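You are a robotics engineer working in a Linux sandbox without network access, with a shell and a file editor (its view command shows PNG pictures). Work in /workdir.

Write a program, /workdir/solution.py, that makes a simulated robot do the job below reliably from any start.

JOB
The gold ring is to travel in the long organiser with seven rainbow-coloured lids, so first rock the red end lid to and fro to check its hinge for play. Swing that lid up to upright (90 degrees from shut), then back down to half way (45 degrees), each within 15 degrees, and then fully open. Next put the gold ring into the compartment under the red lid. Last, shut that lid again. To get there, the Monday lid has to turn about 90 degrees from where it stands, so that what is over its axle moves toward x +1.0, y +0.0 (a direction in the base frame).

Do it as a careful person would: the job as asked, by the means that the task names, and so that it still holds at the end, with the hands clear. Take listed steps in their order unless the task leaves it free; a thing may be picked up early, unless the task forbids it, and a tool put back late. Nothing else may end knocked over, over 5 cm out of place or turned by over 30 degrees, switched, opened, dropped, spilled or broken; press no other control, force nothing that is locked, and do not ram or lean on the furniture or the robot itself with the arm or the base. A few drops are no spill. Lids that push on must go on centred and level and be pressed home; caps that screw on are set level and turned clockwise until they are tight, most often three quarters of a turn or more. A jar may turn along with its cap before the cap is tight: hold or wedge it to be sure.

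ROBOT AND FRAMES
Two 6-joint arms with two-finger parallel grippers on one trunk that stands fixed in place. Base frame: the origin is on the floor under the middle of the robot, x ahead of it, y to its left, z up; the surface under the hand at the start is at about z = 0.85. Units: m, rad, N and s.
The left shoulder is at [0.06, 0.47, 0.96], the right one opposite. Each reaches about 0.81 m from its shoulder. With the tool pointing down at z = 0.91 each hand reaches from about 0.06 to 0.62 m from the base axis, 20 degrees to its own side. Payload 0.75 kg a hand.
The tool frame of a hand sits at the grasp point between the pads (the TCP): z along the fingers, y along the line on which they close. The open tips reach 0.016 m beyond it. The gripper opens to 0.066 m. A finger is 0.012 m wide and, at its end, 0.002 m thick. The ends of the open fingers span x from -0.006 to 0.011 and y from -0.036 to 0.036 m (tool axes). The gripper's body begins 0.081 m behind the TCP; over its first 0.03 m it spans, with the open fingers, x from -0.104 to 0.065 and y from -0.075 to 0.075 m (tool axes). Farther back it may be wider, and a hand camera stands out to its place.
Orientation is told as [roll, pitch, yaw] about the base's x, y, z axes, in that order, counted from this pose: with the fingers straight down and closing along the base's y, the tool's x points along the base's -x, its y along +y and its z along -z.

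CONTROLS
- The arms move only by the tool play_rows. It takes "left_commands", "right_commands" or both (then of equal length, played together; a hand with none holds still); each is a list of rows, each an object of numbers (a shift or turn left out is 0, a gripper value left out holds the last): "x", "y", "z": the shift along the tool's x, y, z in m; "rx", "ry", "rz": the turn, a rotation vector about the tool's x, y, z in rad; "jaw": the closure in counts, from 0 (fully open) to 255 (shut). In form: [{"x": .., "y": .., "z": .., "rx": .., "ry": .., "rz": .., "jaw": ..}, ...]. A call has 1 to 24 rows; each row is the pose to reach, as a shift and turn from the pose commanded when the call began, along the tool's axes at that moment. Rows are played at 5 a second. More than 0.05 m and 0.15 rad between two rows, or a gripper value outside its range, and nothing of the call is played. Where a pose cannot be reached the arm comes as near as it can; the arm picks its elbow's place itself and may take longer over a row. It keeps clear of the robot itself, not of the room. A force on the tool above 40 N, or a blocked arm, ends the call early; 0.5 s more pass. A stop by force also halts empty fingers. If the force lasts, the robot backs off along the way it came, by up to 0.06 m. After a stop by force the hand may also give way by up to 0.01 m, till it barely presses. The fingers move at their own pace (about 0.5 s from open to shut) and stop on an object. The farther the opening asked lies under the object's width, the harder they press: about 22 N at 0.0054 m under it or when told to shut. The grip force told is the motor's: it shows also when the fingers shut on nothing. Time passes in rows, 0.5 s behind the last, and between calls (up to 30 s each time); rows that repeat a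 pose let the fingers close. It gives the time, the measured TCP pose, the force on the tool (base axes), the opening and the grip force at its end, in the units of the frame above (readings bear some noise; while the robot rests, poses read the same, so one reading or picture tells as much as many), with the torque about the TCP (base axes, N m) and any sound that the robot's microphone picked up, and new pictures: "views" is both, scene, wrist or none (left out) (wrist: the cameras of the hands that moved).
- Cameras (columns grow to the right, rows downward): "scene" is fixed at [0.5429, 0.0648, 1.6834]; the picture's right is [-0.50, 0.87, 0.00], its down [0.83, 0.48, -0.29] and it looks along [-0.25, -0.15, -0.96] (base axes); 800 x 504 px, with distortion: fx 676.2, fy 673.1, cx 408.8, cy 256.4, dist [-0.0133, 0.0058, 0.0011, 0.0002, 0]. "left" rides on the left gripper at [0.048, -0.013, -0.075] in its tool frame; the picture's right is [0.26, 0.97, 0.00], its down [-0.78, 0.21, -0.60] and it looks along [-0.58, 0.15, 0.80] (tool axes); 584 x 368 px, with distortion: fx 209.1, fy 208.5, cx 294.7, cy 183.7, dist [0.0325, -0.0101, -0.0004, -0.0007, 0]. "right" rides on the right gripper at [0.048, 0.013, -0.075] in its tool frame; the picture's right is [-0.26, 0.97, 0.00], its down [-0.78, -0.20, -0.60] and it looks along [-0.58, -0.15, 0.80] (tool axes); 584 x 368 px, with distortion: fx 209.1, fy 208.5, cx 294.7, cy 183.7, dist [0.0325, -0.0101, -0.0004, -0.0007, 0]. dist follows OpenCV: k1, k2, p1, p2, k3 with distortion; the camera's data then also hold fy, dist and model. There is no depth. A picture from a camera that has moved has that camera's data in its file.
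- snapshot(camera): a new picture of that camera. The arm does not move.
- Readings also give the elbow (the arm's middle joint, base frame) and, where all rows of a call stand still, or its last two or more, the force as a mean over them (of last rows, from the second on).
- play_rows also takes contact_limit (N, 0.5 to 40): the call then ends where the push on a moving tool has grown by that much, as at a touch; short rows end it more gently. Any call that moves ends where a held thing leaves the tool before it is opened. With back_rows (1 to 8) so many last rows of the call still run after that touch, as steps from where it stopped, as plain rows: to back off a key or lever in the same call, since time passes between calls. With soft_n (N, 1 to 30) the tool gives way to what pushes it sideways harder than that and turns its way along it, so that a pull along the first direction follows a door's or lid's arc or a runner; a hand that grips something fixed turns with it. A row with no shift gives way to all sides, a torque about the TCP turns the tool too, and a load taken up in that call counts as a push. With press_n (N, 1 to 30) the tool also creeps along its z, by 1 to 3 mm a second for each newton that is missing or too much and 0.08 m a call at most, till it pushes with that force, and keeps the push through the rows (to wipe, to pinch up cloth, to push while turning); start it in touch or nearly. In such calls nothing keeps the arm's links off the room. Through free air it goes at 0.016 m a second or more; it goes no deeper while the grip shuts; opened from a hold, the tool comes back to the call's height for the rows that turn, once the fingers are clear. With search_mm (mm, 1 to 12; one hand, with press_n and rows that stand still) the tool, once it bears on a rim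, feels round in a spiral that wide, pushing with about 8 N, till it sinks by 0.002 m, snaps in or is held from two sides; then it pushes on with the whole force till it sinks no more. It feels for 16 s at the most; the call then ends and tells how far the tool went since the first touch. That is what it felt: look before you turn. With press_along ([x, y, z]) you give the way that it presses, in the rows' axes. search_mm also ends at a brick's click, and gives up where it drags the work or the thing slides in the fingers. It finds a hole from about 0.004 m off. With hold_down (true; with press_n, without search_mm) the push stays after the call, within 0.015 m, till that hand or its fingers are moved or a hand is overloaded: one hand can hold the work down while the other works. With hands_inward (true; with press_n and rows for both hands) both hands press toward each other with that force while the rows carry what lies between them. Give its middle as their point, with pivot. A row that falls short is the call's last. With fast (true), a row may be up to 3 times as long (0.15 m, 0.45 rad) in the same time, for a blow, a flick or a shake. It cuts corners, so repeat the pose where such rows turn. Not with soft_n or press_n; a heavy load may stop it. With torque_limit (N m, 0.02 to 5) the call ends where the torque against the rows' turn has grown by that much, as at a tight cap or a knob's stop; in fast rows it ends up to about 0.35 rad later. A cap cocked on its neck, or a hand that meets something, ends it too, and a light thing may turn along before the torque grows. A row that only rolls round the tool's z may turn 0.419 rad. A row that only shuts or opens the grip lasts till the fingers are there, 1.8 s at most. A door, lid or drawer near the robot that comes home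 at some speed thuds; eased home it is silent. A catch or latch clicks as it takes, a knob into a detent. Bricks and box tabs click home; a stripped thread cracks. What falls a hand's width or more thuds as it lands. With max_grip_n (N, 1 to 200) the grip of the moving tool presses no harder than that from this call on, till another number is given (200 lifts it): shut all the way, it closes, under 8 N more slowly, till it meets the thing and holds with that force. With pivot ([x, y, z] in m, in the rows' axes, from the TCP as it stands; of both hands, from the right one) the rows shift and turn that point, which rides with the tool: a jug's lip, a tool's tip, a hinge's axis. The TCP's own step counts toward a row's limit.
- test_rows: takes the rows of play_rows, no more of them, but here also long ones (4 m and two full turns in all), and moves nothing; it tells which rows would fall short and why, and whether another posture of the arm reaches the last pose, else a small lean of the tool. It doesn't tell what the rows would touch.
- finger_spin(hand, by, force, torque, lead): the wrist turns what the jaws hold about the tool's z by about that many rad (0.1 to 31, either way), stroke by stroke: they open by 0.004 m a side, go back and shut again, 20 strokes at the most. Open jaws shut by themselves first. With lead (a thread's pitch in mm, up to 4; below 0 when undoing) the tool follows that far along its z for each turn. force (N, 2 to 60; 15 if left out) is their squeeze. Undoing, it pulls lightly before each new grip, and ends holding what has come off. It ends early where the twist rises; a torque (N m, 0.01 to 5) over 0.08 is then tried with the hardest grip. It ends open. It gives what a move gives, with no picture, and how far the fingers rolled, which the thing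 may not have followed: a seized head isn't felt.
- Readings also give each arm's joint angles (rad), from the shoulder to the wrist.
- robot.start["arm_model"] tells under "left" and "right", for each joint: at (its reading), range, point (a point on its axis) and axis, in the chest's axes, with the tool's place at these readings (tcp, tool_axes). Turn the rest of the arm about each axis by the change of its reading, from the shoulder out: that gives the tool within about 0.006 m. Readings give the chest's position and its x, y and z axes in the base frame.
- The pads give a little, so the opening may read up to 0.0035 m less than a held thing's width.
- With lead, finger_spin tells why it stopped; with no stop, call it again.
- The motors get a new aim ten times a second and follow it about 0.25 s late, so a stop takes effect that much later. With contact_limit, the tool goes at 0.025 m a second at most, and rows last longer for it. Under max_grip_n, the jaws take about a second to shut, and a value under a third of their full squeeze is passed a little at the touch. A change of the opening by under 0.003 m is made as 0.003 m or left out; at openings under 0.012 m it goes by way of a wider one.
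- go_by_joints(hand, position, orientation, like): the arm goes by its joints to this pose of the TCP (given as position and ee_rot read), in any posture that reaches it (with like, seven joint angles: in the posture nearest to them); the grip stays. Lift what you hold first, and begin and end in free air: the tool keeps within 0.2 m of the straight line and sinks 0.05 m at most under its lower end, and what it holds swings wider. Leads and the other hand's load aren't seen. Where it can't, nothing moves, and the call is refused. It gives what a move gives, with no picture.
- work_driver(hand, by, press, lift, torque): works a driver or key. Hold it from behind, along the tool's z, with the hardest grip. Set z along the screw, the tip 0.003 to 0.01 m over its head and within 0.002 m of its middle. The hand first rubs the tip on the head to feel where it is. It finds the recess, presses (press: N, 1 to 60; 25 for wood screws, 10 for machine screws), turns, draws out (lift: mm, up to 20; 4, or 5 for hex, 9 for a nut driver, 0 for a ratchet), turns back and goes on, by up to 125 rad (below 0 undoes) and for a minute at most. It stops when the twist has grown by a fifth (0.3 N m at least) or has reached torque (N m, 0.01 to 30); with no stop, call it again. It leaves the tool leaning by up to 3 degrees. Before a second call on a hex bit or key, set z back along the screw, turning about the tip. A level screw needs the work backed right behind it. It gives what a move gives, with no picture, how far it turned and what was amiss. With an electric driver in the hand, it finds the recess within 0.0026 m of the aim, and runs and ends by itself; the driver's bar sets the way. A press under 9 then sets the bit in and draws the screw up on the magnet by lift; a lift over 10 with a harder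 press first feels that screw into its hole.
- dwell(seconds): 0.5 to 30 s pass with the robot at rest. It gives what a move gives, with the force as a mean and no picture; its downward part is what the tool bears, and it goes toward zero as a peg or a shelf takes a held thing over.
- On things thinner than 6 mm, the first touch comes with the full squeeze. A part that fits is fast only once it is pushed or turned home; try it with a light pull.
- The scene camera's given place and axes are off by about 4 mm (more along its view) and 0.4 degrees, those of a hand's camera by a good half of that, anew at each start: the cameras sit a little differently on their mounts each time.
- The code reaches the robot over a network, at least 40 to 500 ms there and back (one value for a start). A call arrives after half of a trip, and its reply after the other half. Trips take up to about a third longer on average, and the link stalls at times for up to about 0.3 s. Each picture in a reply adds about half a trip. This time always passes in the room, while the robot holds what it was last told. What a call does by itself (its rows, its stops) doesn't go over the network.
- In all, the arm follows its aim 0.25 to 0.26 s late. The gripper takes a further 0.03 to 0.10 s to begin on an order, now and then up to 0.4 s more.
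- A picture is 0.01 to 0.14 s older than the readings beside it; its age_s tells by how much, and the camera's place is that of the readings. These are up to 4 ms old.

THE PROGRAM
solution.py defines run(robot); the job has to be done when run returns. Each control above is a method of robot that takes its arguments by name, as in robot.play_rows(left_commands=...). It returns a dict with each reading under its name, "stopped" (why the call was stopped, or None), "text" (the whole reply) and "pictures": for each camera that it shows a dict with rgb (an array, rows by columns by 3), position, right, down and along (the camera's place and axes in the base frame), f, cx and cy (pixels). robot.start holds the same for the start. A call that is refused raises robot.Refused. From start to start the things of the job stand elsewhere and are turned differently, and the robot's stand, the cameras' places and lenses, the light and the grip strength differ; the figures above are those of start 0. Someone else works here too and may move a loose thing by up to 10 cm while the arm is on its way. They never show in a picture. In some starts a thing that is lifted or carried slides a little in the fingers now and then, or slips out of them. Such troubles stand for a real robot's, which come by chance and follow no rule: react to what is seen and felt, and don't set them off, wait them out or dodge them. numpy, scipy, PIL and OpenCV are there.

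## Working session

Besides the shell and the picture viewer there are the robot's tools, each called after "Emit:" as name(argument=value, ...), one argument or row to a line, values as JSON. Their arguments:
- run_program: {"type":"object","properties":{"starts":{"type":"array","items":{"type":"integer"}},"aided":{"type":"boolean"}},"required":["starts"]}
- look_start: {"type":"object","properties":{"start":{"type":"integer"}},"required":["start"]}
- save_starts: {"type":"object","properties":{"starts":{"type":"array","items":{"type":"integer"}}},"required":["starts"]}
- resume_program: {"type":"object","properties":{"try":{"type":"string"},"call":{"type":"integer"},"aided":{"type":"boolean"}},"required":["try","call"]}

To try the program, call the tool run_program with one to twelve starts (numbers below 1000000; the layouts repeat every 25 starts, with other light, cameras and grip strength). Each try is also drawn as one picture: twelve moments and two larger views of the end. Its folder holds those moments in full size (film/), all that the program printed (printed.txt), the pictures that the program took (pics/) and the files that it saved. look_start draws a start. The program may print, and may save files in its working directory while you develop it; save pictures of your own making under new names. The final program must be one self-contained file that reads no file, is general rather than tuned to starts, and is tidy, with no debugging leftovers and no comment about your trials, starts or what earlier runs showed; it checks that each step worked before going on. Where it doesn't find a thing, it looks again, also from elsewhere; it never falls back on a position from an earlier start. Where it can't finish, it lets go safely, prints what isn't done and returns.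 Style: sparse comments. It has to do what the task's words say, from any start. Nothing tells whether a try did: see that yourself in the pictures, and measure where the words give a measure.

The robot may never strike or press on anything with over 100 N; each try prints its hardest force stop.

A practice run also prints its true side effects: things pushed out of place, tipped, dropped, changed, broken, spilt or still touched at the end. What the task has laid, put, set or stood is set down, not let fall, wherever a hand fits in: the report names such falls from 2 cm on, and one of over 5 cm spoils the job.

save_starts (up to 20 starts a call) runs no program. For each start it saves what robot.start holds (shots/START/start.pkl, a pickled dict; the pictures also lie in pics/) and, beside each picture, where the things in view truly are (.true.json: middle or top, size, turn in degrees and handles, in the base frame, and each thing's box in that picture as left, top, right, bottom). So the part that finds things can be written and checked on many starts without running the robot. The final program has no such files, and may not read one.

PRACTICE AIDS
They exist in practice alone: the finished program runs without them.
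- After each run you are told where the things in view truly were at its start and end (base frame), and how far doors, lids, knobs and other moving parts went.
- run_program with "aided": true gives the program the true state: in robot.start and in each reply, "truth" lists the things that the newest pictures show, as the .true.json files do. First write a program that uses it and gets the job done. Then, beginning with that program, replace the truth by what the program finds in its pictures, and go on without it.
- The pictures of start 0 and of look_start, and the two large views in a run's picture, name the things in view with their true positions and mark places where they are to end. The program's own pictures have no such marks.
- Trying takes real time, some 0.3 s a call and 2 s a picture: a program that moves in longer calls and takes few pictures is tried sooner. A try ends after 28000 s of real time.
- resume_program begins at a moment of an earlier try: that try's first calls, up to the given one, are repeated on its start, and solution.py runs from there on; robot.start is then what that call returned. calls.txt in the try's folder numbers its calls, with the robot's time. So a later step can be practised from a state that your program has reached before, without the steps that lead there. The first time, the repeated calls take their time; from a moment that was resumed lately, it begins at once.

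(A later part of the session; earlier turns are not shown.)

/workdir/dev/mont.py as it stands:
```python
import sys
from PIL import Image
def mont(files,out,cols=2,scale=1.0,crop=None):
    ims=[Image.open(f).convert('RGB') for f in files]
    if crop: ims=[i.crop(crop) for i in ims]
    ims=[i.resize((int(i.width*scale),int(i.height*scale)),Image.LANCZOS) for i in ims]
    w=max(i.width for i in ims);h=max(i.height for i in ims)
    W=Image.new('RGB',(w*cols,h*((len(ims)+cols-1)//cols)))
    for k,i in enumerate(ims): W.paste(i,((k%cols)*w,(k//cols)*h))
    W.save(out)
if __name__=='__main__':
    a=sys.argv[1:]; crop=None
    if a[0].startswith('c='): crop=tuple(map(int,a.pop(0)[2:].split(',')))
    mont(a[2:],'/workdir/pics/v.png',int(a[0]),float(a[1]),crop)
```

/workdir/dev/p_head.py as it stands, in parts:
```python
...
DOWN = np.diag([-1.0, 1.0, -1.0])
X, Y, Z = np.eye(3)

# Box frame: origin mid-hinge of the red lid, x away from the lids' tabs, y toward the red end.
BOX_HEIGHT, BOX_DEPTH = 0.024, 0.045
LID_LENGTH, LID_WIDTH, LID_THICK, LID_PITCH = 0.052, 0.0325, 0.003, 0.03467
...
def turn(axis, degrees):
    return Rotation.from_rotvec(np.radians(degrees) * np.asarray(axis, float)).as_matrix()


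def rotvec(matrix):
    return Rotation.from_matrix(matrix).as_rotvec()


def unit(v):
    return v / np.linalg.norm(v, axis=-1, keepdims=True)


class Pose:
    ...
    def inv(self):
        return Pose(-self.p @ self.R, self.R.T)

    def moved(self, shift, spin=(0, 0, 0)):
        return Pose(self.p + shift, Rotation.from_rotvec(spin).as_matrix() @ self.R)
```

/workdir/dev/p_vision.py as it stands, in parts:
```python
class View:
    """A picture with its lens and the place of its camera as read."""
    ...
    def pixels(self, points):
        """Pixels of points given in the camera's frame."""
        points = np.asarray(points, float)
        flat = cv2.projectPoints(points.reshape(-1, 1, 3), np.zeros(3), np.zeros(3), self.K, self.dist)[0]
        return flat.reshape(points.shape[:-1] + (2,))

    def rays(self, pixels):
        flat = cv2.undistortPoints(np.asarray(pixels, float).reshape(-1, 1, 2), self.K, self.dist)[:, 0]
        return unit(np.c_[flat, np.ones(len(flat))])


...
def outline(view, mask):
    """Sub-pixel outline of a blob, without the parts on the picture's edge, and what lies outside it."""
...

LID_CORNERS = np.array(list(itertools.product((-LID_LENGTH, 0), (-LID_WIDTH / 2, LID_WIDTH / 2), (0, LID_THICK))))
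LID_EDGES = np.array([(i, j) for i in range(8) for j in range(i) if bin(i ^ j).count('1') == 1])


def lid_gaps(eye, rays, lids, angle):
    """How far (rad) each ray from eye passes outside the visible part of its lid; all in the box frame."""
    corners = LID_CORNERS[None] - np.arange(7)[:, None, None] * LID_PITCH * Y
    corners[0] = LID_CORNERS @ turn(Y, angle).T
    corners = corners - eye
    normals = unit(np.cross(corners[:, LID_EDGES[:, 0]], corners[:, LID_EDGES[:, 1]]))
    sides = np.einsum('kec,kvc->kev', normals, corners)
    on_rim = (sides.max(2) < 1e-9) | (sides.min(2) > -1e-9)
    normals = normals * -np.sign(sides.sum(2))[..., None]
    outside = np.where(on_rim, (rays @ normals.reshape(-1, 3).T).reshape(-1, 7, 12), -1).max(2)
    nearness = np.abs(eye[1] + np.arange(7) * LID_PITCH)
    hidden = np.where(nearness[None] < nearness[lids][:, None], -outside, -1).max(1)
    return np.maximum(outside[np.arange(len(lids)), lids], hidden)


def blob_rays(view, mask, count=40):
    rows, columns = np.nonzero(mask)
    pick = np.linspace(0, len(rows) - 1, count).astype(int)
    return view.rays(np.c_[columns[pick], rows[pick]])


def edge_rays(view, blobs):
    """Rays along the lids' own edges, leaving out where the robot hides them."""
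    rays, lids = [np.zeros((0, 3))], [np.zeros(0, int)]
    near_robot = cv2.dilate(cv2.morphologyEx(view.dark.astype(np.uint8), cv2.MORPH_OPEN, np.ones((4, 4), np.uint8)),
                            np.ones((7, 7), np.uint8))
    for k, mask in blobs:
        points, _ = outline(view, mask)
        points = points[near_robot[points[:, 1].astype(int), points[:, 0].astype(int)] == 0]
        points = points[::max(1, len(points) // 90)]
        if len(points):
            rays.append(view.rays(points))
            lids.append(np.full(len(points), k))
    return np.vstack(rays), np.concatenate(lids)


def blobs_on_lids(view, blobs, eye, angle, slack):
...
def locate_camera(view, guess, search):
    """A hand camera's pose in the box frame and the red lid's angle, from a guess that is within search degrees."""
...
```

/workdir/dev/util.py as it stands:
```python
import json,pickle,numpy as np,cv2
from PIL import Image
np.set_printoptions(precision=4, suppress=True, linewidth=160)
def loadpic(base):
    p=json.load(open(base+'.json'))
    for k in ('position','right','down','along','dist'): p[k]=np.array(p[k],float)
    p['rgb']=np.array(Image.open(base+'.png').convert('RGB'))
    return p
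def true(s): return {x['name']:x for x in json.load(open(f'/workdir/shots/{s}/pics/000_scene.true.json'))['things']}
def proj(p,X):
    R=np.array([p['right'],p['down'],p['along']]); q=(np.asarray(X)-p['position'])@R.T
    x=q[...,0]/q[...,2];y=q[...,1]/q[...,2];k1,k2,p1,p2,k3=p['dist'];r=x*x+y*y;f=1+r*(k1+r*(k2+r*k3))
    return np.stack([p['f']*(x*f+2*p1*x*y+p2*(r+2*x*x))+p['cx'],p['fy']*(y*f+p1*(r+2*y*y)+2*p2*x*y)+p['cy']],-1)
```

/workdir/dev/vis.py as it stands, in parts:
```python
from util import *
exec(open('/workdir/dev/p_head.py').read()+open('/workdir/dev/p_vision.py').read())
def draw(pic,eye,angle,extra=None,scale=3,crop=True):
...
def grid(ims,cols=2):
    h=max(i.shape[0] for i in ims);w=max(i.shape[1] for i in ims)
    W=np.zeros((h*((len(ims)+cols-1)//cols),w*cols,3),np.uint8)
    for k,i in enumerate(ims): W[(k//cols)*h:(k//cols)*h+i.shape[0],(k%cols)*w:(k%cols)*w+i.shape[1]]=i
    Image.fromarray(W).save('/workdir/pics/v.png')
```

```bash
cd /workdir/dev; python3 - <<'EOF'
s=open('p_vision.py').read()
old=s[s.index("LID_CORNERS = "):s.index("def blob_rays")]
new='''LID_CORNERS = np.array(list(itertools.product((-LID_LENGTH, 0), (-LID_WIDTH / 2, LID_WIDTH / 2), (0, LID_THICK))))
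BLOCK_EDGES = np.array([(i, j) for i in range(8) for j in range(i) if bin(i ^ j).count('1') == 1])


def outside_blocks(eye, rays, blocks):
    """How far (rad) each ray from eye passes outside the silhouette of each eight-cornered block."""
    corners = blocks - eye
    normals = unit(np.cross(corners[:, BLOCK_EDGES[:, 0]], corners[:, BLOCK_EDGES[:, 1]]))
    sides = np.einsum('kec,kvc->kev', normals, corners)
    on_rim = (sides.max(2) < 1e-9) | (sides.min(2) > -1e-9)
    normals = normals * -np.sign(sides.sum(2))[..., None]
    return np.where(on_rim, (rays @ normals.reshape(-1, 3).T).reshape(-1, len(blocks), 12), -1).max(2)


def lid_gaps(eye, rays, lids, angle):
    """How far (rad) each ray passes outside the visible part of its lid; all in the box frame."""
    blocks = LID_CORNERS[None] - np.arange(7)[:, None, None] * LID_PITCH * Y
    blocks[0] = LID_CORNERS @ turn(Y, angle).T
    outside = outside_blocks(eye, rays, blocks)
    nearness = np.abs(eye[1] + np.arange(7) * LID_PITCH)
    hidden = np.where(nearness[None] < nearness[lids][:, None], -outside, -1).max(1)
    return np.maximum(outside[np.arange(len(lids)), lids], hidden)


def finger_block(opening, side):
    """The last 25 mm of a finger in the tool frame."""
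    tip = itertools.product((-0.0012, 0.0085), (0.0, 0.0017), [TIP_Z])
    back = itertools.product((-0.0091, 0.0138), (0.0018, 0.0117), [TIP_Z - 0.025])
    corners = np.array([c for pair in zip(back, tip) for c in pair])
    return (corners + opening / 2 * Y) * [1, side, 1]


def find_mount(view, mount, opening):
    """The hand camera's true place on the tool, from the fingertips in its picture, or None."""
    dark = cv2.morphologyEx(view.dark.astype(np.uint8), cv2.MORPH_OPEN, np.ones((3, 3), np.uint8))
    labels = cv2.connectedComponents(dark)[1]
    fingers = []
    for side in (-1, 1):
        tip, body = view.pixels(mount.inv()([[TIP_X, side * (opening / 2 + 0.001), TIP_Z],
                                             [0.005, side * (opening / 2 + 0.005), 0]]))
        label = labels[int(body[1]), int(body[0])]
        if label == 0:
            return None
        points, beyond = outline(view, labels == label)
        points = points[(np.linalg.norm(points - tip, axis=1) < 28) & (beyond.min(1) > 0.5)]
        if len(points) < 50:
            return None
        fingers.append((view.rays(points) @ mount.R.T, finger_block(opening, side)[None]))

    def gaps(shift):
        return np.concatenate([view.f * outside_blocks(mount.p + shift, rays, block)[:, 0] for rays, block in fingers])

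    fit = least_squares(gaps, np.zeros(3), loss='soft_l1', f_scale=0.5, x_scale=0.001)
    return mount.moved(fit.x) if np.percentile(np.abs(fit.fun), 80) < 0.6 else None


'''
s=s.replace(old,new)
s=s.replace("""        points, _ = outline(view, mask)
""","""        hull = cv2.convexHull(cv2.findNonZero(mask.astype(np.uint8)))
        points, _ = outline(view, cv2.fillConvexPoly(np.zeros(mask.shape, np.uint8), hull, 1))
""")
open('p_vision.py','w').write(s)
s=open('p_head.py').read()
s=s.replace("X, Y, Z = np.eye(3)\n","X, Y, Z = np.eye(3)\nTIP_X, TIP_Z = 0.0037, 0.016\nFULL_OPENING = 0.066\n")
open('p_head.py','w').write(s)
EOF
cat > p_arm.py <<'EOF'
class Chain:
    """An arm's kinematics."""

    def __init__(self, model, chest):
        used = [i for i, axis in enumerate(model['axis']) if np.linalg.norm(axis) > 0.5]
        self.used = used
        self.rest = np.array(model['at'])[used]
        self.limits = np.array(model['range'])[used]
        self.points = chest(np.array(model['point'])[used])
        self.axes = unit(np.array(model['axis'])[used] @ chest.R.T)
        self.tool = chest * Pose(model['tcp'], Rotation.from_matrix(np.array(model['tool_axes']).T).as_matrix())

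    def forward(self, q):
        turns = Rotation.from_rotvec(self.axes * (q - self.rest)[:, None]).as_matrix()
        p, R, points, axes = np.zeros(3), np.eye(3), [], []
        for point, axis, step in zip(self.points, self.axes, turns):
            points.append(p + R @ point)
            axes.append(R @ axis)
            p, R = p + R @ (point - step @ point), R @ step
        tool = Pose(p, R) * self.tool
        return tool, np.hstack([np.cross(axes, tool.p - np.array(points)), axes]).T

    def solve(self, pose, q):
        """Joint angles for the pose, found from q on, or None."""
        for _ in range(30):
            tool, J = self.forward(q)
            error = np.r_[pose.p - tool.p, rotvec(pose.R @ tool.R.T)]
            if np.abs(error).max() < 2e-5:
                return q
            step = J.T @ np.linalg.solve(J @ J.T + 1e-5 * np.eye(6), error)
            q = np.clip(q + step * min(1, 0.4 / np.abs(step).max()), *self.limits.T)
        return None


EOF
cat > x_base.py <<'EOF'
import pickle
np.set_printoptions(precision=4, suppress=True, linewidth=170)
def truth(r,name):
    for x in r.get('truth') or []:
        if x['name']==name: return x
LOG=[]
class Hand:
    def __init__(s,robot,name):
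        s.robot,s.name=robot,name; s.reply=robot.start
        st=robot.start
        s.chain=Chain(st['arm_model'][name],Pose(st['chest position'],np.array(st['chest axes']).T))
        s.cmd=s.read; s.fix=Pose(); s.mount=None; s.jaw=None
    @property
    def read(s): return Pose(s.reply[s.name+'_position'],Rotation.from_euler('xyz',s.reply[s.name+'_ee_rot']).as_matrix()@DOWN)
    @property
    def q(s): return np.array(s.reply[s.name+'_joint angles'])[s.chain.used]
    @property
    def pose(s): return s.read*s.fix
    def play(s,poses,jaw=None,**kw):
        rows=[]
        for P in poses:
            d=s.cmd.inv()*P
            row=dict(zip(('x','y','z','rx','ry','rz'),map(float,np.r_[d.p,rotvec(d.R)])))
            if jaw is not None: row['jaw']=jaw
            rows.append(row)
        q0=s.q
        s.reply=s.robot.play_rows(**{s.name+'_commands':rows},**kw)
        s.cmd=poses[-1]
        if s.reply['stopped']: print('STOP',s.reply['stopped']); s.cmd=s.read
        qc=s.chain.solve(s.cmd,s.q)
        LOG.append(dict(h=s.name,t=s.reply['time_s'],q0=q0,q=s.q,qc=qc,F=s.reply[s.name+'_force']))
        extra=[l for l in s.reply['text'].split('\n') if not l.startswith(('left','right','time','chest'))]
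        if extra: print(extra)
    def line(s,P,step=0.03,turn=0.12):
        d=P.p-s.cmd.p; w=rotvec(P.R@s.cmd.R.T); n=max(1,int(np.ceil(max(np.linalg.norm(d)/step,np.linalg.norm(w)/turn))))
        return [s.cmd.moved(d*i/n,w*i/n) for i in range(1,n+1)]
    def go(s,P,step=0.03,jaw=None,iters=0,**kw):
        aim=P*s.fix.inv()
        L=s.line(aim,step)
        for i in range(0,len(L),24): s.play(L[i:i+24],jaw,**kw)
        for i in range(iters):
            e=aim.p-s.read.p
            if np.linalg.norm(e)<0.0008: break
            s.play([s.cmd.moved(e)]*2,**kw)
    def view(s):
        r=s.robot.snapshot(camera=s.name); s.snap=r
        return View(r['pictures'][s.name])
    def calibrate(s):
        v=s.view(); m=s.read.inv()*v.pose
        s.mount=find_mount(v,m,s.reply[s.name+'_grip_width'])
        print('mount',None if s.mount is None else (s.mount.p-m.p)*1e3)
        if s.mount is None: s.mount=m
    def look(s,box,search=4,update=True):
        v=s.view(); r=locate_camera(v,box.inv()*s.pose*s.mount,search)
        t=truth(s.snap,'Monday lid'); o=truth(s.snap,'weekly pill organiser')
        tr=(t and t['now'],t and t['pivot'],o and (o['yaw'],o['tilt']))
        if r is None: print('  look failed',tr); return None
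        eye,ang,good,_=r
        P=box*eye*s.mount.inv()
        print('  look: tcp in box',box.inv()(P.p)*1e3,'true-read',np.round((P.p-s.read.p)*1e3,1),np.round(np.degrees(rotvec(P.R@s.read.R.T)),1),'ang',ang and round(ang,1),'good',round(good,2),'truth',tr,'F',s.reply[s.name+'_force'])
        if update: s.fix=s.read.inv()*P
        return ang
def hook_R(pitch,side):
    z=np.array([np.sin(np.radians(pitch)),0,-np.cos(np.radians(pitch))]); x=side*Y
    return np.array([x,np.cross(z,x),z]).T
EOF
cat > e2.py <<'EOF'
def run(robot):
    L=Hand(robot,'left'); Rr=Hand(robot,'right')
    t=truth(robot.start,'Monday lid'); box=Pose(t['pivot'])
    Rr.go(Pose([0.25,-0.33,1.08],DOWN))
    side=1; R=hook_R(52,side)
    def at(p,opening=0.066):
        return box*Pose(np.array(p)-R@[TIP_X,-side*opening/2,TIP_Z],R)
    L.go(at([-0.08,0,0.05])); L.calibrate(); L.look(box,8)
    L.go(at([-0.075,0,0.01]),iters=2); L.look(box)
    L.go(at([-0.065,0,-0.008]),iters=2); L.look(box)
    L.go(at([-0.057,0,-0.008]),iters=3); L.look(box)
    L.go(at([-0.047,0,-0.008]),iters=3); L.look(box)
    for z in (-0.002,0.002,0.006,0.010,0.015,0.02):
        L.go(at([-0.047+max(0,z-0.004)*0.5,0,z]),step=0.003,views='scene'); print('z',z,'lag',(L.read.p-L.cmd.p)*1e3); L.look(box,update=False)
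    pickle.dump(LOG,open('log.pkl','wb'))
EOF
cat p_head.py p_vision.py p_arm.py x_base.py e2.py > ../solution.py
```

```text
(no output)
```

Emit:
run_program(
  starts=[0],
  aided=true,
)

```text
start 0: the program ran to its end; ended at 35 s after 31 calls; force stops 0; side effects: pill box mon is still touched; picture: runs/005_start0/film.png
truly, at the start (base frame, m): Monday lid middle [0.477, -0.036, 0.876], turned to -0.0 degrees (shut 0.0, open 120.0); gold ring middle [0.465, 0.117, 0.853], turned 36.0 degrees; Monday compartment top [0.48, -0.036, 0.853], turned -90.0 degrees; Wednesday lid middle [0.477, -0.105, 0.876], turned to -0.0 degrees (shut 0.0, open 120.0); Tuesday lid middle [0.477, -0.071, 0.876], turned to -0.0 degrees (shut 0.0, open 120.0); Thursday lid middle [0.477, -0.14, 0.876], turned to -0.0 degrees (shut 0.0, open 120.0); Friday lid middle [0.477, -0.175, 0.876], turned to -0.0 degrees (shut 0.0, open 120.0); weekly pill organiser middle [0.48, -0.14, 0.862], turned -90.0 degrees; Saturday lid middle [0.477, -0.209, 0.876], turned to -0.0 degrees (shut 0.0, open 120.0); Sunday lid middle [0.477, -0.244, 0.876], turned to -0.0 degrees (shut 0.0, open 120.0); travel bottle cap middle [0.61, 0.18, 0.968], turned -80.0 degrees; mixing cup middle [0.6, 0.07, 0.885], turned -90.0 degrees; travel bottle middle [0.61, 0.18, 0.911], turned -80.0 degrees; hand wash bottle pump middle [0.715, 0.08, 1.009], slid to -0.0 (shut 0.0, open 0.012)
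truly, at the end (base frame, m): Monday lid middle [0.495, -0.036, 0.881], turned to 0.0 degrees (shut 0.0, open 120.0); gold ring middle [0.465, 0.117, 0.853], turned 36.0 degrees; Monday compartment top [0.492, -0.036, 0.858], turned -93.0 degrees; Tuesday lid middle [0.493, -0.071, 0.881], turned to -0.0 degrees (shut 0.0, open 120.0); Wednesday lid middle [0.491, -0.105, 0.881], turned to -0.0 degrees (shut 0.0, open 120.0); Thursday lid middle [0.49, -0.14, 0.881], turned to -0.0 degrees (shut 0.0, open 120.0); weekly pill organiser middle [0.49, -0.14, 0.867], turned -93.0 degrees; Friday lid middle [0.488, -0.174, 0.881], turned to -0.0 degrees (shut 0.0, open 120.0); Saturday lid middle [0.487, -0.209, 0.881], turned to -0.0 degrees (shut 0.0, open 120.0); mixing cup middle [0.6, 0.07, 0.885], turned -90.0 degrees; Sunday lid middle [0.485, -0.243, 0.881], turned to -0.0 degrees (shut 0.0, open 120.0); vitamin caplet middle [0.693, -0.045, 0.857], turned -90.0 degrees; vitamin caplet middle [0.693, -0.07, 0.857], turned -90.0 degrees; vitamin caplet middle [0.693, -0.095, 0.857], turned -90.0 degrees; tablet dish middle [0.705, -0.07, 0.855], turned -90.0 degrees; calcium caplet middle [0.717, -0.045, 0.857], turned -90.0 degrees
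truly, parts that move: Monday lid turns from 0 (shut) to 120 (open) degrees: -0 at the start, -0 to -0 on the way, 0 at the end; Wednesday lid turns from 0 (shut) to 120 (open) degrees: -0 at the start, -0 to -0 on the way, -0 at the end; Tuesday lid turns from 0 (shut) to 120 (open) degrees: -0 at the start, -0 to -0 on the way, -0 at the end; Thursday lid turns from 0 (shut) to 120 (open) degrees: -0 at the start, -0 to -0 on the way, -0 at the end; Friday lid turns from 0 (shut) to 120 (open) degrees: -0 at the start, -0 to -0 on the way, -0 at the end; Saturday lid turns from 0 (shut) to 120 (open) degrees: -0 at the start, -0 to -0 on the way, -0 at the end; Sunday lid turns from 0 (shut) to 120 (open) degrees: -0 at the start, -0 to -0 on the way, -0 at the end; hand wash bottle pump slides from 0 (shut) to 12 (open) mm: -0 at the start, -0 to -0 on the way, -0 at the end
mount None
  look: tcp in box [-83.6658  -1.9856  95.7231] true-read [-9.   2.5  3.7] [ 4.1 -2.3 -2.7] ang -0.3 good 0.69 truth (-0.0, [0.503, -0.036, 0.874], (-90.0, 0)) F [0.5, -4.6, 5.7]
  look: tcp in box [-65.5811  -3.2718  43.4056] true-read [-7.6  2.9  4.3] [ 3.9 -1.6 -2.5] ang -0.3 good 0.74 truth (-0.0, [0.503, -0.036, 0.874], (-90.0, 0)) F [1.5, -3.7, 3.5]
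  look: tcp in box [-56.8397  -4.1863  28.2172] true-read [-7.4  2.7  4.3] [ 4.  -1.4 -2.4] ang -0.3 good 0.8 truth (-0.0, [0.503, -0.036, 0.874], (-90.0, 0)) F [-11.6, 24.7, 1.8]
  look: tcp in box [-49.2001  -3.3134  28.0178] true-read [-6.7  3.   4.3] [ 3.9 -1.4 -2.5] ang -0.2 good 0.8 truth (-0.0, [0.503, -0.036, 0.874], (-90.0, 0)) F [-12.8, 22.4, 2.8]
  look: tcp in box [-42.6528  -3.9994  28.262 ] true-read [-11.2   3.1   4.3] [ 4.  -1.3 -1.5] ang -0.2 good 0.79 truth (-0.0, [0.508, -0.037, 0.874], (-91.0, 0)) F [-7.5, 13.2, 2.8]
z -0.002 lag [-1.9255 -0.1039 -5.846 ]
  look: tcp in box [-42.3083  -4.321   28.1887] true-read [-12.2   2.8   4.4] [ 3.9 -1.3 -1.2] ang -0.2 good 0.78 truth (-0.0, [0.509, -0.037, 0.874], (-91.0, 0)) F [-10.5, 18.8, -1.2]
z 0.002 lag [-1.6255 -0.8039 -8.646 ]
  look: tcp in box [-42.4631  -4.9084  29.9203] true-read [-12.7   2.9   4.9] [ 3.9 -1.4 -1. ] ang -0.3 good 0.77 truth (-0.0, [0.51, -0.037, 0.874], (-91.0, 0)) F [-8.8, 17.2, -2.5]
z 0.006 lag [ -2.7255  -0.8039 -10.346 ]
  look: tcp in box [-42.4192  -5.2133  32.9317] true-read [-12.5   2.6   5.6] [ 3.8 -1.5 -0.9] ang -0.5 good 0.76 truth (-0.0, [0.51, -0.037, 0.874], (-92.0, 0)) F [-8.3, 16.8, -3.4]
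z 0.01 lag [-1.5255 -0.6039 -8.746 ]
  look: tcp in box [-45.0507  -5.2979  36.2381] true-read [-18.4   2.3   3.3] [ 3.9 -3.5 -0.1] ang -0.2 good 0.78 truth (0.0, [0.514, -0.037, 0.874], (-92.0, 2)) F [-9.3, 18.0, -3.6]
z 0.015 lag [-1.8255 -0.2039 -8.746 ]
  look: tcp in box [-49.6787  -5.2098  37.837 ] true-read [-25.2   2.   -0.1] [ 3.9 -7.9  0.4] ang -0.3 good 0.79 truth (0.0, [0.517, -0.037, 0.874], (-93.0, 7)) F [-9.7, 19.4, -3.2]
z 0.02 lag [-1.5255 -0.6039 -6.546 ]
  look: tcp in box [-56.4132  -5.4391  39.0056] true-read [-34.7   2.2  -6.1] [  4.1 -14.8   0.8] ang -0.2 good 0.77 truth (0.0, [0.52, -0.037, 0.874], (-93.0, 14)) F [-11.1, 21.6, -3.3]
```

```bash
cd /workdir; P=runs/005_start0/pics; ls $P | grep png | tr '\n' ' '; cat runs/005_start0/calls.txt | tr '\n' ';'
```

```text
000_left.png 000_right.png 000_scene.png 004_left.png 005_left.png 009_left.png 013_left.png 016_left.png 022_left.png 023_scene.png 024_left.png 025_scene.png 026_left.png 027_scene.png 028_left.png 029_scene.png 030_left.png 031_scene.png 032_left.png 033_scene.png 034_left.png 1 2.3 s play_rows;2 6.0 s play_rows;3 6.3 s snapshot;4 6.8 s snapshot;5 8.3 s play_rows;6 9.5 s play_rows;7 10.7 s play_rows;8 11.0 s snapshot;9 12.4 s play_rows;10 13.6 s play_rows;11 13.9 s snapshot;12 15.2 s play_rows;13 16.4 s play_rows;14 16.7 s snapshot;15 18.1 s play_rows;16 19.3 s play_rows;17 20.4 s play_rows;18 21.6 s play_rows;19 21.8 s snapshot;20 23.9 s play_rows;21 24.3 s snapshot;22 25.9 s play_rows;23 26.3 s snapshot;24 28.0 s play_rows;25 28.4 s snapshot;26 30.0 s play_rows;27 30.4 s snapshot;28 32.1 s play_rows;29 32.5 s snapshot;30 34.1 s play_rows;31 34.5 s snapshot;
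```

```bash
cd /workdir; P=runs/005_start0/pics; python3 dev/mont.py 2 1.3 $P/004_left.png $P/016_left.png $P/022_left.png $P/034_left.png
```

```text
(no output)
```

View /workdir/pics/v.png

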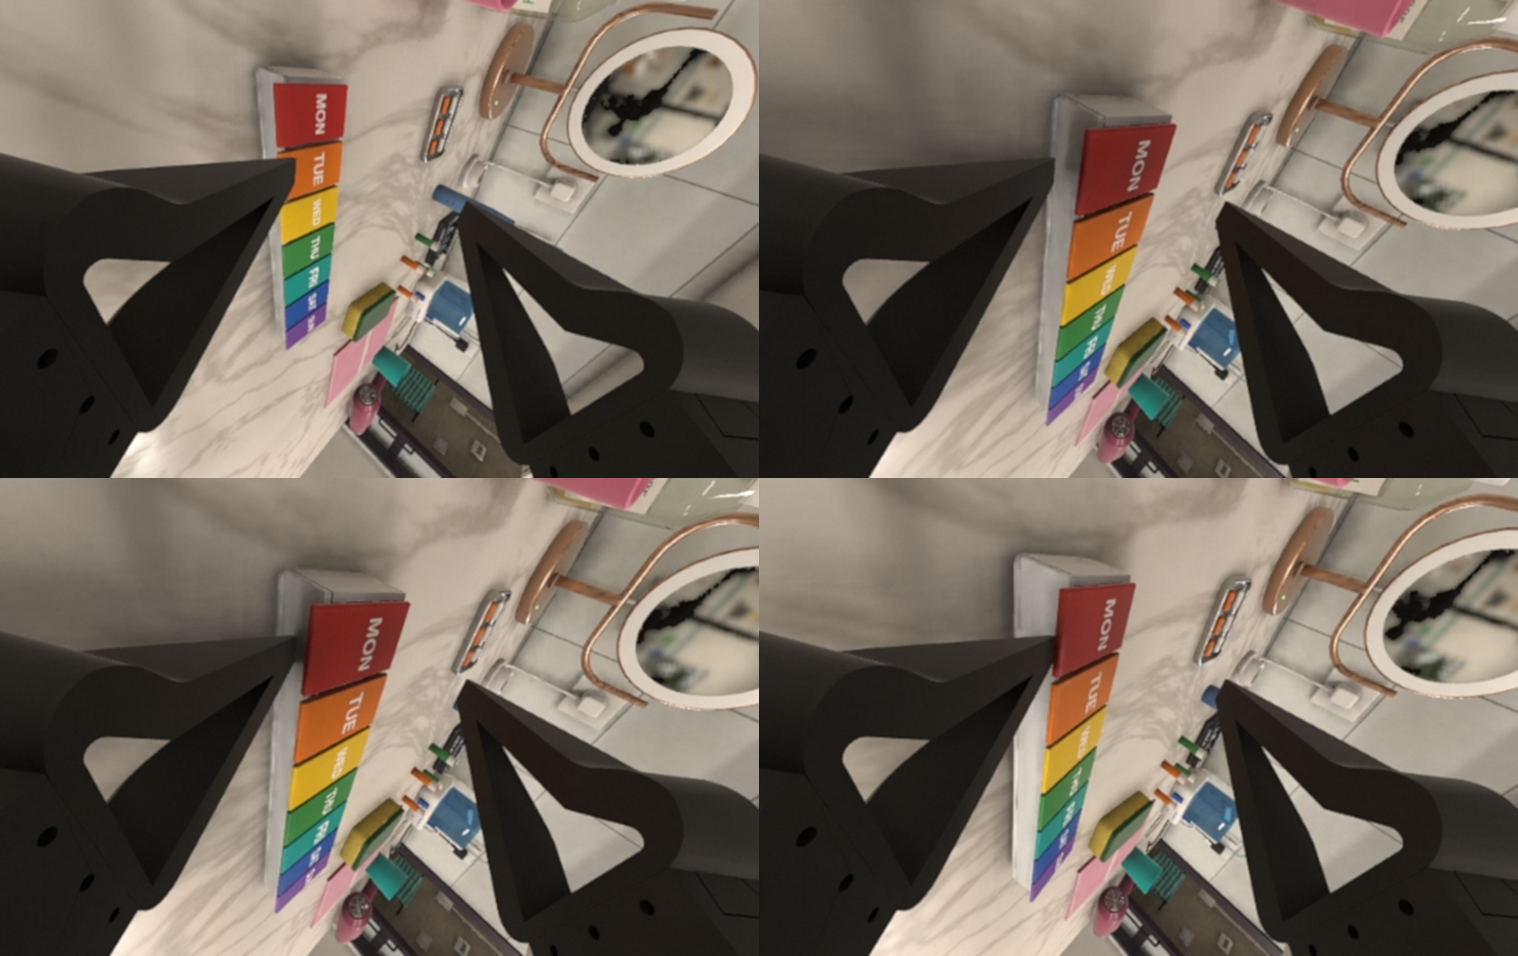

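```bash
cd /workdir/dev; cat > t2.py <<'EOF'
from vis import *
d=pickle.load(open('/workdir/shots/0/start.pkl','rb')); h='left'
T=Pose(d[h+'_position'],Rotation.from_euler('xyz',d[h+'_ee_rot']).as_matrix()@DOWN)
v=View(d['pictures'][h]); M=T.inv()*v.pose
for f in ['000','004','009','016']:
    m=find_mount(View(loadpic(f'/workdir/runs/005_start0/pics/{f}_left')),M,0.066); print(f,m and (m.p-M.p)*1e3)
m=find_mount(v,M,0.066)
box=Pose([0.5028,-0.036,0.874]); ims=[]
for f in ['016','022']:
    p=loadpic(f'/workdir/runs/005_start0/pics/{f}_left'); v=View(p)
    eye,ang,good,(rays,lids,fit)=locate_camera(v,box.inv()*v.pose,8)
    P=eye*m.inv(); print('tip',P([[-0.0012,-0.033,0.016],[0.0085,-0.033,0.016]])*1e3)
    im=draw(p,eye,ang,rays,scale=5,crop=False)
    body=np.array(list(itertools.product((-0.045,0),(0.0185,-0.2265),(-0.024,0))))
    uv=(v.pixels(eye.inv()(body))+0.5)*5
    for i,j in BLOCK_EDGES: cv2.line(im,tuple(uv[i].astype(int)),tuple(uv[j].astype(int)),(255,0,255),1)
    ims.append(im[300:1000,950:1700])
grid(ims)
LOG=pickle.load(open('/workdir/runs/005_start0/log.pkl','rb'))
for l in LOG[:16]: print(l['h'],l['t'],'moved',np.round((l['q']-l['q0'])*1e3).astype(int),'cmd-q',np.round((l['qc']-l['q'])*1e3,1))
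EOF
python3 t2.py
```

```text
000 [ 2.7954  1.1153 -3.5469]
004 None
009 [ 3.2594  1.0462 -4.7939]
016 None
tip [[-54.0444  -7.795  -10.7481]
 [-54.0324   1.905  -10.7372]]
tip [[-47.436   -8.7385 -10.4785]
 [-47.5846   0.9603 -10.5123]]
right 2.3 moved [-414 -672  848    1 -183 -412] cmd-q [ 0.3 -4.2  0.7 -2.6 -1.2 -2.4]
left 6.0 moved [  124   483  -149  -901  -606 -1181] cmd-q [ -3.3   8.    9.7 -10.7 -10.    0.5]
left 8.3 moved [-33  72   4  13 -78 101] cmd-q [-1.1  8.9 -3.8  0.9  0.8 -0.2]
left 9.5 moved [-2 10  0  0 -9  5] cmd-q [ 0.4  5.3 -1.  -2.8  3.5  2.5]
left 10.7 moved [ 0  0  3  0 -2  4] cmd-q [ 0.9  0.7  0.9 -2.9  5.7 -0.9]
left 12.4 moved [-10  33 -12 -20 -14  14] cmd-q [-0.4  4.7 -0.5 -5.3 -5.7  0.5]
left 13.6 moved [  0   9 -10   0   0  -2] cmd-q [-1.4  3.5  0.2 -4.6 -5.6  0.4]
left 15.2 moved [-12   9 -25   6   0 -21] cmd-q [-0.4  1.8  7.4 -9.  -8.5  5.6]
left 16.4 moved [ 0  5 -2  0 -2  0] cmd-q [ -1.    2.9   7.1 -10.7  -9.4   8.7]
left 18.1 moved [-13  12 -29   7   0 -21] cmd-q [-1.6  8.  -6.8 -5.  -2.9 -2.6]
left 19.3 moved [ -3   7 -14   3   0  -9] cmd-q [-1.2 11.8 -6.6 -6.3 -3.   1.9]
left 20.4 moved [ 0  2 -2  0  0  0] cmd-q [-1.5 10.1 -0.4 -8.3 -6.1  5.8]
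left 21.6 moved [-2  2  0  0 -1  0] cmd-q [  0.4   7.3   5.6 -10.5  -8.4  10.4]
left 23.9 moved [ -3   1  -3   7  -6 -26] cmd-q [ -2.4 -11.7   6.8  -6.2  -8.1   2.7]
left 25.9 moved [  0   0  -7   5   2 -10] cmd-q [ -2.4 -16.    8.5  -7.1  -4.    4.2]
left 28.0 moved [ 0  0 -7  6  7 -9] cmd-q [ -4.  -17.6   4.9  -7.7  -4.5   1.4]
```

View /workdir/pics/v.png

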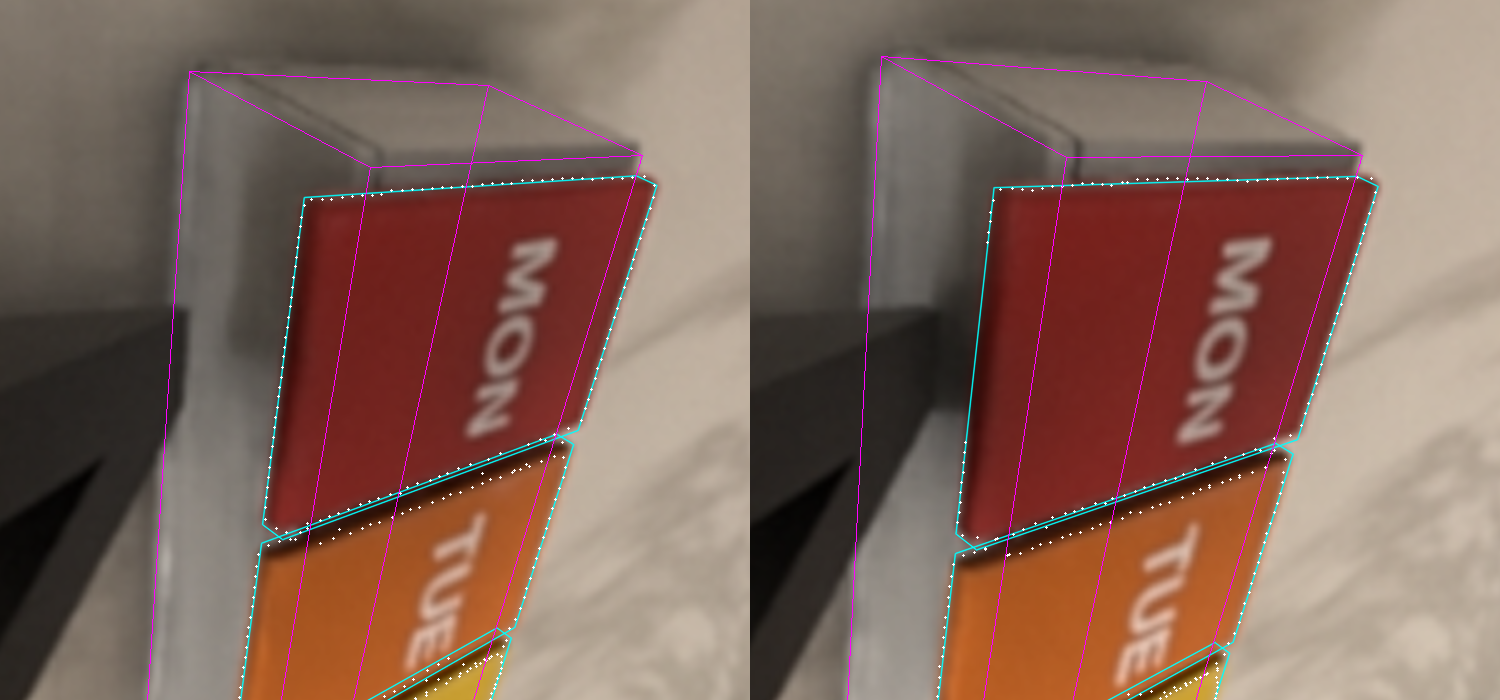

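```bash
cd /workdir/dev; python3 - <<'EOF'
s=open('p_vision.py').read()
s=s.replace("""    blocks = LID_CORNERS[None] - np.arange(7)[:, None, None] * LID_PITCH * Y
    blocks[0]""","""    blocks = LID_CORNERS[None] - np.arange(7)[:, None, None] * LID_PITCH * Y
    # The shut lids' side faces lie in shadow, so they are tucked out of sight.
    blocks[:, ::2, 1] -= 0.6 * LID_CORNERS[::2, 1]
    blocks[0]""")
open('p_vision.py','w').write(s)
EOF
cat > e3.py <<'EOF'
def run(robot):
    L=Hand(robot,'left'); Rr=Hand(robot,'right')
    t=truth(robot.start,'Monday lid'); box=Pose(t['pivot'])
    L.calibrate(); Rr.calibrate()
    RH=turn(X,33)@turn(Y,-10)@DOWN
    def hold(p): return box*Pose(np.array(p)-RH@[TIP_X,0,TIP_Z],RH)
    Rr.go(hold([-0.036,-0.139,0.06])); Rr.look(box,8)
    Rr.go(hold([-0.036,-0.139,0.03]),iters=2); Rr.look(box)
    Rr.go(hold([-0.036,-0.139,0.008]),iters=2,jaw=255)
    Rr.play([Rr.cmd]*4,press_n=10,hold_down=True,press_along=list(Rr.cmd.R.T@-Z),views='both')
    print('hold',box.inv()(Rr.pose([TIP_X,0,TIP_Z]))*1e3,Rr.reply['right_force'])
    side=1; R=hook_R(52,side)
    def at(p,opening=0.066):
        return box*Pose(np.array(p)-R@[TIP_X,-side*opening/2,TIP_Z],R)
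    def tip(): print('     tip',box.inv()(L.pose([TIP_X,-0.033,TIP_Z]))*1e3,'right',L.reply['right_position'],L.reply['right_force'])
    L.go(at([-0.08,0,0.05])); L.look(box,8)
    L.go(at([-0.07,0,0.0]),iters=2); L.look(box)
    L.go(at([-0.057,0,-0.006]),iters=3); L.look(box); tip()
    L.go(at([-0.0475,0,-0.006]),iters=2); L.look(box); tip()
    for i in range(9):
        L.play([L.cmd.moved([0.0003,0,0.003])]); print('i',i,'lag',(L.read.p-L.cmd.p)*1e3); a=L.look(box); tip()
        if a and a>8: break
    robot.snapshot(camera='scene')
    pickle.dump(LOG,open('log.pkl','wb'))
EOF
cat p_head.py p_vision.py p_arm.py x_base.py e3.py > ../solution.py
```

```text
(no output)
```

Emit:
run_program(
  starts=[0],
  aided=true,
)

```text
start 0: the program ran to its end; ended at 47 s after 46 calls; force stops 0; side effects: pill box mon is still touched; pill box fri is still touched; picture: runs/006_start0/film.png
truly, at the start (base frame, m): Monday lid middle [0.477, -0.036, 0.876], turned to -0.0 degrees (shut 0.0, open 120.0); gold ring middle [0.465, 0.117, 0.853], turned 36.0 degrees; Monday compartment top [0.48, -0.036, 0.853], turned -90.0 degrees; Wednesday lid middle [0.477, -0.105, 0.876], turned to -0.0 degrees (shut 0.0, open 120.0); Tuesday lid middle [0.477, -0.071, 0.876], turned to -0.0 degrees (shut 0.0, open 120.0); Thursday lid middle [0.477, -0.14, 0.876], turned to -0.0 degrees (shut 0.0, open 120.0); Friday lid middle [0.477, -0.175, 0.876], turned to -0.0 degrees (shut 0.0, open 120.0); weekly pill organiser middle [0.48, -0.14, 0.862], turned -90.0 degrees; Saturday lid middle [0.477, -0.209, 0.876], turned to -0.0 degrees (shut 0.0, open 120.0); Sunday lid middle [0.477, -0.244, 0.876], turned to -0.0 degrees (shut 0.0, open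 120.0); travel bottle cap middle [0.61, 0.18, 0.968], turned -80.0 degrees; mixing cup middle [0.6, 0.07, 0.885], turned -90.0 degrees; travel bottle middle [0.61, 0.18, 0.911], turned -80.0 degrees; hand wash bottle pump middle [0.715, 0.08, 1.009], slid to -0.0 (shut 0.0, open 0.012)
truly, at the end (base frame, m): Monday lid middle [0.486, -0.028, 0.876], turned to 0.2 degrees (shut 0.0, open 120.0); gold ring middle [0.465, 0.117, 0.853], turned 36.0 degrees; Monday compartment top [0.489, -0.028, 0.853], turned -91.0 degrees; Friday lid middle [0.484, -0.166, 0.876], turned to -0.0 degrees (shut 0.0, open 120.0); Saturday lid middle [0.483, -0.201, 0.876], turned to -0.0 degrees (shut 0.0, open 120.0); Tuesday lid middle [0.485, -0.063, 0.876], turned to -0.0 degrees (shut 0.0, open 120.0); Thursday lid middle [0.484, -0.132, 0.876], turned to -0.0 degrees (shut 0.0, open 120.0); Sunday lid middle [0.483, -0.235, 0.876], turned to -0.0 degrees (shut 0.0, open 120.0); weekly pill organiser middle [0.488, -0.132, 0.862], turned -91.0 degrees; Wednesday lid middle [0.485, -0.097, 0.876], turned to -0.0 degrees (shut 0.0, open 120.0); mixing cup middle [0.6, 0.07, 0.885], turned -90.0 degrees; vitamin caplet middle [0.693, -0.045, 0.857], turned -90.0 degrees; vitamin caplet middle [0.693, -0.07, 0.857], turned -90.0 degrees; vitamin caplet middle [0.693, -0.095, 0.857], turned -90.0 degrees; sponge middle [0.62, -0.36, 0.866]; tablet dish middle [0.705, -0.07, 0.855], turned -90.0 degrees
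truly, parts that move: Monday lid turns from 0 (shut) to 120 (open) degrees: -0 at the start, -0 to 0.2 on the way, 0.2 at the end; Wednesday lid turns from 0 (shut) to 120 (open) degrees: -0 at the start, -0 to -0 on the way, -0 at the end; Tuesday lid turns from 0 (shut) to 120 (open) degrees: -0 at the start, -0 to -0 on the way, -0 at the end; Thursday lid turns from 0 (shut) to 120 (open) degrees: -0 at the start, -0 to -0 on the way, -0 at the end; Friday lid turns from 0 (shut) to 120 (open) degrees: -0 at the start, -0 to -0 on the way, -0 at the end; Saturday lid turns from 0 (shut) to 120 (open) degrees: -0 at the start, -0 to -0 on the way, -0 at the end; Sunday lid turns from 0 (shut) to 120 (open) degrees: -0 at the start, -0 to -0 on the way, -0 at the end; hand wash bottle pump slides from 0 (shut) to 12 (open) mm: -0 at the start, -0 to -0 on the way, -0 at the end
4] right [0.4716, -0.1818, 0.8945] [1.1, 0.5, 13.7]
i 1 lag [-3.4568 -1.9905 -4.9593]
  look: tcp in box [-40.2262  -5.2475  28.8267] true-read [-11.7  -8.5   3.1] [ 4.1 -0.5 -2.3] ang 0.4 good 0.62 truth (-0.0, [0.511, -0.028, 0.875], (-90.0, 0)) F [-11.4, 19.2, -1.4]
     tip [-48.4346  -1.2114  -6.8807] right [0.4716, -0.1818, 0.8945] [0.5, 0.3, 13.2]
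i 2 lag [-3.4568 -2.1905 -5.9593]
  look: tcp in box [-40.2459  -5.3539  31.2214] true-read [-12.   -8.5   3.5] [ 4.2 -0.6 -2.2] ang 0.2 good 0.64 truth (-0.0, [0.511, -0.028, 0.875], (-90.0, 0)) F [-11.0, 18.6, -2.9]
     tip [-48.4171  -1.2036  -4.4815] right [0.4717, -0.1818, 0.8945] [0.5, 0.1, 13.2]
i 3 lag [-3.6568 -2.2905 -7.2593]
  look: tcp in box [-40.0946  -5.4161  32.9505] true-read [-12.   -8.4   3.6] [ 4.1 -0.5 -2.2] ang 0.5 good 0.63 truth (-0.0, [0.511, -0.028, 0.875], (-90.0, 0)) F [-10.1, 16.5, -3.0]
     tip [-48.3758  -1.2451  -2.7246] right [0.4718, -0.1817, 0.8945] [-0.6, -0.1, 13.6]
i 4 lag [-3.6568 -2.0905 -8.9593]
  look: tcp in box [-39.7064  -5.2621  32.8743] true-read [-11.9  -8.5   2.2] [ 4.  -1.1 -2.3] ang 0.4 good 0.65 truth (0.1, [0.512, -0.028, 0.875], (-91.0, 0)) F [-10.6, 19.6, -5.7]
     tip [-47.7132  -1.2199  -2.8782] right [0.4718, -0.1817, 0.8945] [0.2, -0.7, 13.1]
i 5 lag [ -3.9568  -1.8905 -11.8593]
  look: tcp in box [-39.785   -5.066   33.0867] true-read [-12.   -8.5   2.3] [ 4.  -1.1 -2.3] ang 0.4 good 0.66 truth (0.1, [0.512, -0.028, 0.875], (-91.0, 0)) F [-8.1, 13.2, -4.8]
     tip [-47.9111  -0.9569  -2.6312] right [0.4719, -0.1816, 0.8945] [1.1, 0.2, 13.2]
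i 6 lag [ -4.1568  -1.6905 -14.7593]
  look: tcp in box [-40.4808  -4.8352  34.1096] true-read [-12.8  -8.4   3.2] [ 4.1 -0.6 -2.1] ang 0.4 good 0.64 truth (0.1, [0.512, -0.028, 0.875], (-91.0, 0)) F [-8.2, 12.3, -5.3]
     tip [-48.9479  -0.522   -1.5049] right [0.4719, -0.1816, 0.8946] [0.5, 0.5, 13.4]
i 7 lag [ -4.7568  -1.1905 -17.6593]
  look: tcp in box [-40.1296  -4.4522  33.2349] true-read [-12.1  -8.6   2.2] [ 3.9 -1.2 -2.3] ang 0.4 good 0.65 truth (0.1, [0.512, -0.028, 0.875], (-91.0, 0)) F [-7.8, 12.8, -6.9]
     tip [-48.3563  -0.093   -2.4303] right [0.4719, -0.1816, 0.8946] [0.7, 0.1, 13.1]
i 8 lag [ -5.2568  -0.7905 -20.0593]
  look: tcp in box [-41.1898  -3.8404  35.3179] true-read [-13.   -8.3   3.7] [ 4.1 -0.4 -1.9] ang 0.7 good 0.64 truth (0.2, [0.512, -0.028, 0.875], (-91.0, 0)) F [-10.2, 18.5, -8.2]
     tip [-50.0315   0.4571  -0.2074] right [0.4719, -0.1816, 0.8946] [1.3, -0.6, 13.8]
```

```bash
cd /workdir; head -22 runs/006_start0/printed.txt | cut -c1-260; P=runs/006_start0/pics; ls $P | grep png | tr '\n' ' '; python3 dev/mont.py 2 1.0 $(ls $P/*right.png | tail -2) $(ls $P/*left.png | tail -1) $(ls $P/*scene.png | tail -1)
```

```text
mount [ 2.7935  1.1136 -3.5424]
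mount [-3.1327 -2.1867  2.5072]
  look: tcp in box [ -39.8479 -145.2188   77.6802] true-read [-2.2  0.9 -1.9] [-0.1  3.2 -4.8] ang 0.1 good 0.85 truth (-0.0, [0.503, -0.036, 0.874], (-90.0, 0)) F [2.0, 1.4, 6.7]
  look: tcp in box [ -34.7233 -148.603    42.0252] true-read [-1.9  0.4 -2.1] [-0.1  3.8 -4.6] ang 0.2 good 0.82 truth (-0.0, [0.503, -0.036, 0.874], (-90.0, 0)) F [2.0, 1.5, 5.0]
hold [ -34.9251 -136.2518    5.1687] [1.3, -0.3, 14.3]
  look: tcp in box [-87.212  -13.65    93.7738] true-read [-10.5  -8.4   1.3] [ 3.7 -1.9 -3.1] ang 0.6 good 0.71 truth (-0.0, [0.51, -0.028, 0.875], (-90.0, 0)) F [-0.1, -4.0, 6.5]
  look: tcp in box [-62.8828  -2.5445  33.8333] true-read [-10.7  -8.3   1.8] [ 3.8 -1.1 -2.8] ang 0.1 good 0.64 truth (-0.0, [0.51, -0.028, 0.875], (-90.0, 0)) F [-4.1, 7.6, 3.8]
  look: tcp in box [-48.9504  -4.5536  30.4373] true-read [-11.1  -8.3   2.9] [ 4.1 -0.7 -2.5] ang 0.3 good 0.66 truth (-0.0, [0.51, -0.028, 0.875], (-90.0, 0)) F [3.3, -7.4, 4.3]
     tip [-57.0827  -0.8232  -5.3207] right [0.4713, -0.1819, 0.8945] [-0.6, -1.2, 12.7]
  look: tcp in box [-40.2645  -5.3258  28.1712] true-read [-11.4  -8.4   2.8] [ 4.1 -0.6 -2.4] ang 0.3 good 0.63 truth (-0.0, [0.511, -0.028, 0.875], (-90.0, 0)) F [0.9, -7.2, 3.4]
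     tip [-48.3454  -1.5746  -7.5964] right [0.4715, -0.1818, 0.8945] [1.8, 0.1, 13.6]
i 0 lag [-3.3568 -1.8905 -2.6593]
  look: tcp in box [-40.1294  -5.1757  27.7544] true-read [-11.4  -8.6   2.8] [ 4.1 -0.6 -2.3] ang 0.5 good 0.64 truth (-0.0, [0.511, -0.028, 0.875], (-90.0, 0)) F [-3.1, 2.3, 0.0]
     tip [-48.2194  -1.3892  -8.0074] right [0.4716, -0.1818, 0.8945] [1.1, 0.5, 13.7]
i 1 lag [-3.4568 -1.9905 -4.9593]
  look: tcp in box [-40.2262  -5.2475  28.8267] true-read [-11.7  -8.5   3.1] [ 4.1 -0.5 -2.3] ang 0.4 good 0.62 truth (-0.0, [0.511, -0.028, 0.875], (-90.0, 0)) F [-11.4, 19.2, -1.4]
     tip [-48.4346  -1.2114  -6.8807] right [0.4716, -0.1818, 0.8945] [0.5, 0.3, 13.2]
i 2 lag [-3.4568 -2.1905 -5.9593]
  look: tcp in box [-40.2459  -5.3539  31.2214] true-read [-12.   -8.5   3.5] [ 4.2 -0.6 -2.2] ang 0.2 good 0.64 truth (-0.0, [0.511, -0.028, 0.875], (-90.0, 0)) F [-11.0, 18.6, -2.9]
     tip [-48.4171  -1.2036  -4.4815] right [0.4717, -0.1818, 0.8945] [0.5, 0.1, 13.2]
i 3 lag [-3.6568 -2.2905 -7.2593]
  look: tcp in box [-40.0946  -5.4161  32.9505] true-read [-12.   -8.4   3.6] [ 4.1 -0.5 -2.2] ang 0.5 good 0.63 truth (-0.0, [0.511, -0.028, 0.875], (-90.0, 0)) F [-10.1, 16.5, -3.0]
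000_left.png 000_right.png 000_scene.png 001_left.png 002_right.png 004_right.png 009_right.png 014_right.png 014_scene.png 016_left.png 021_left.png 027_left.png 032_left.png 034_left.png 036_left.png 039_left.png 041_left.png 043_left.png 046_left.png 048_left.png 050_left.png 053_left.png 054_scene.png 
```

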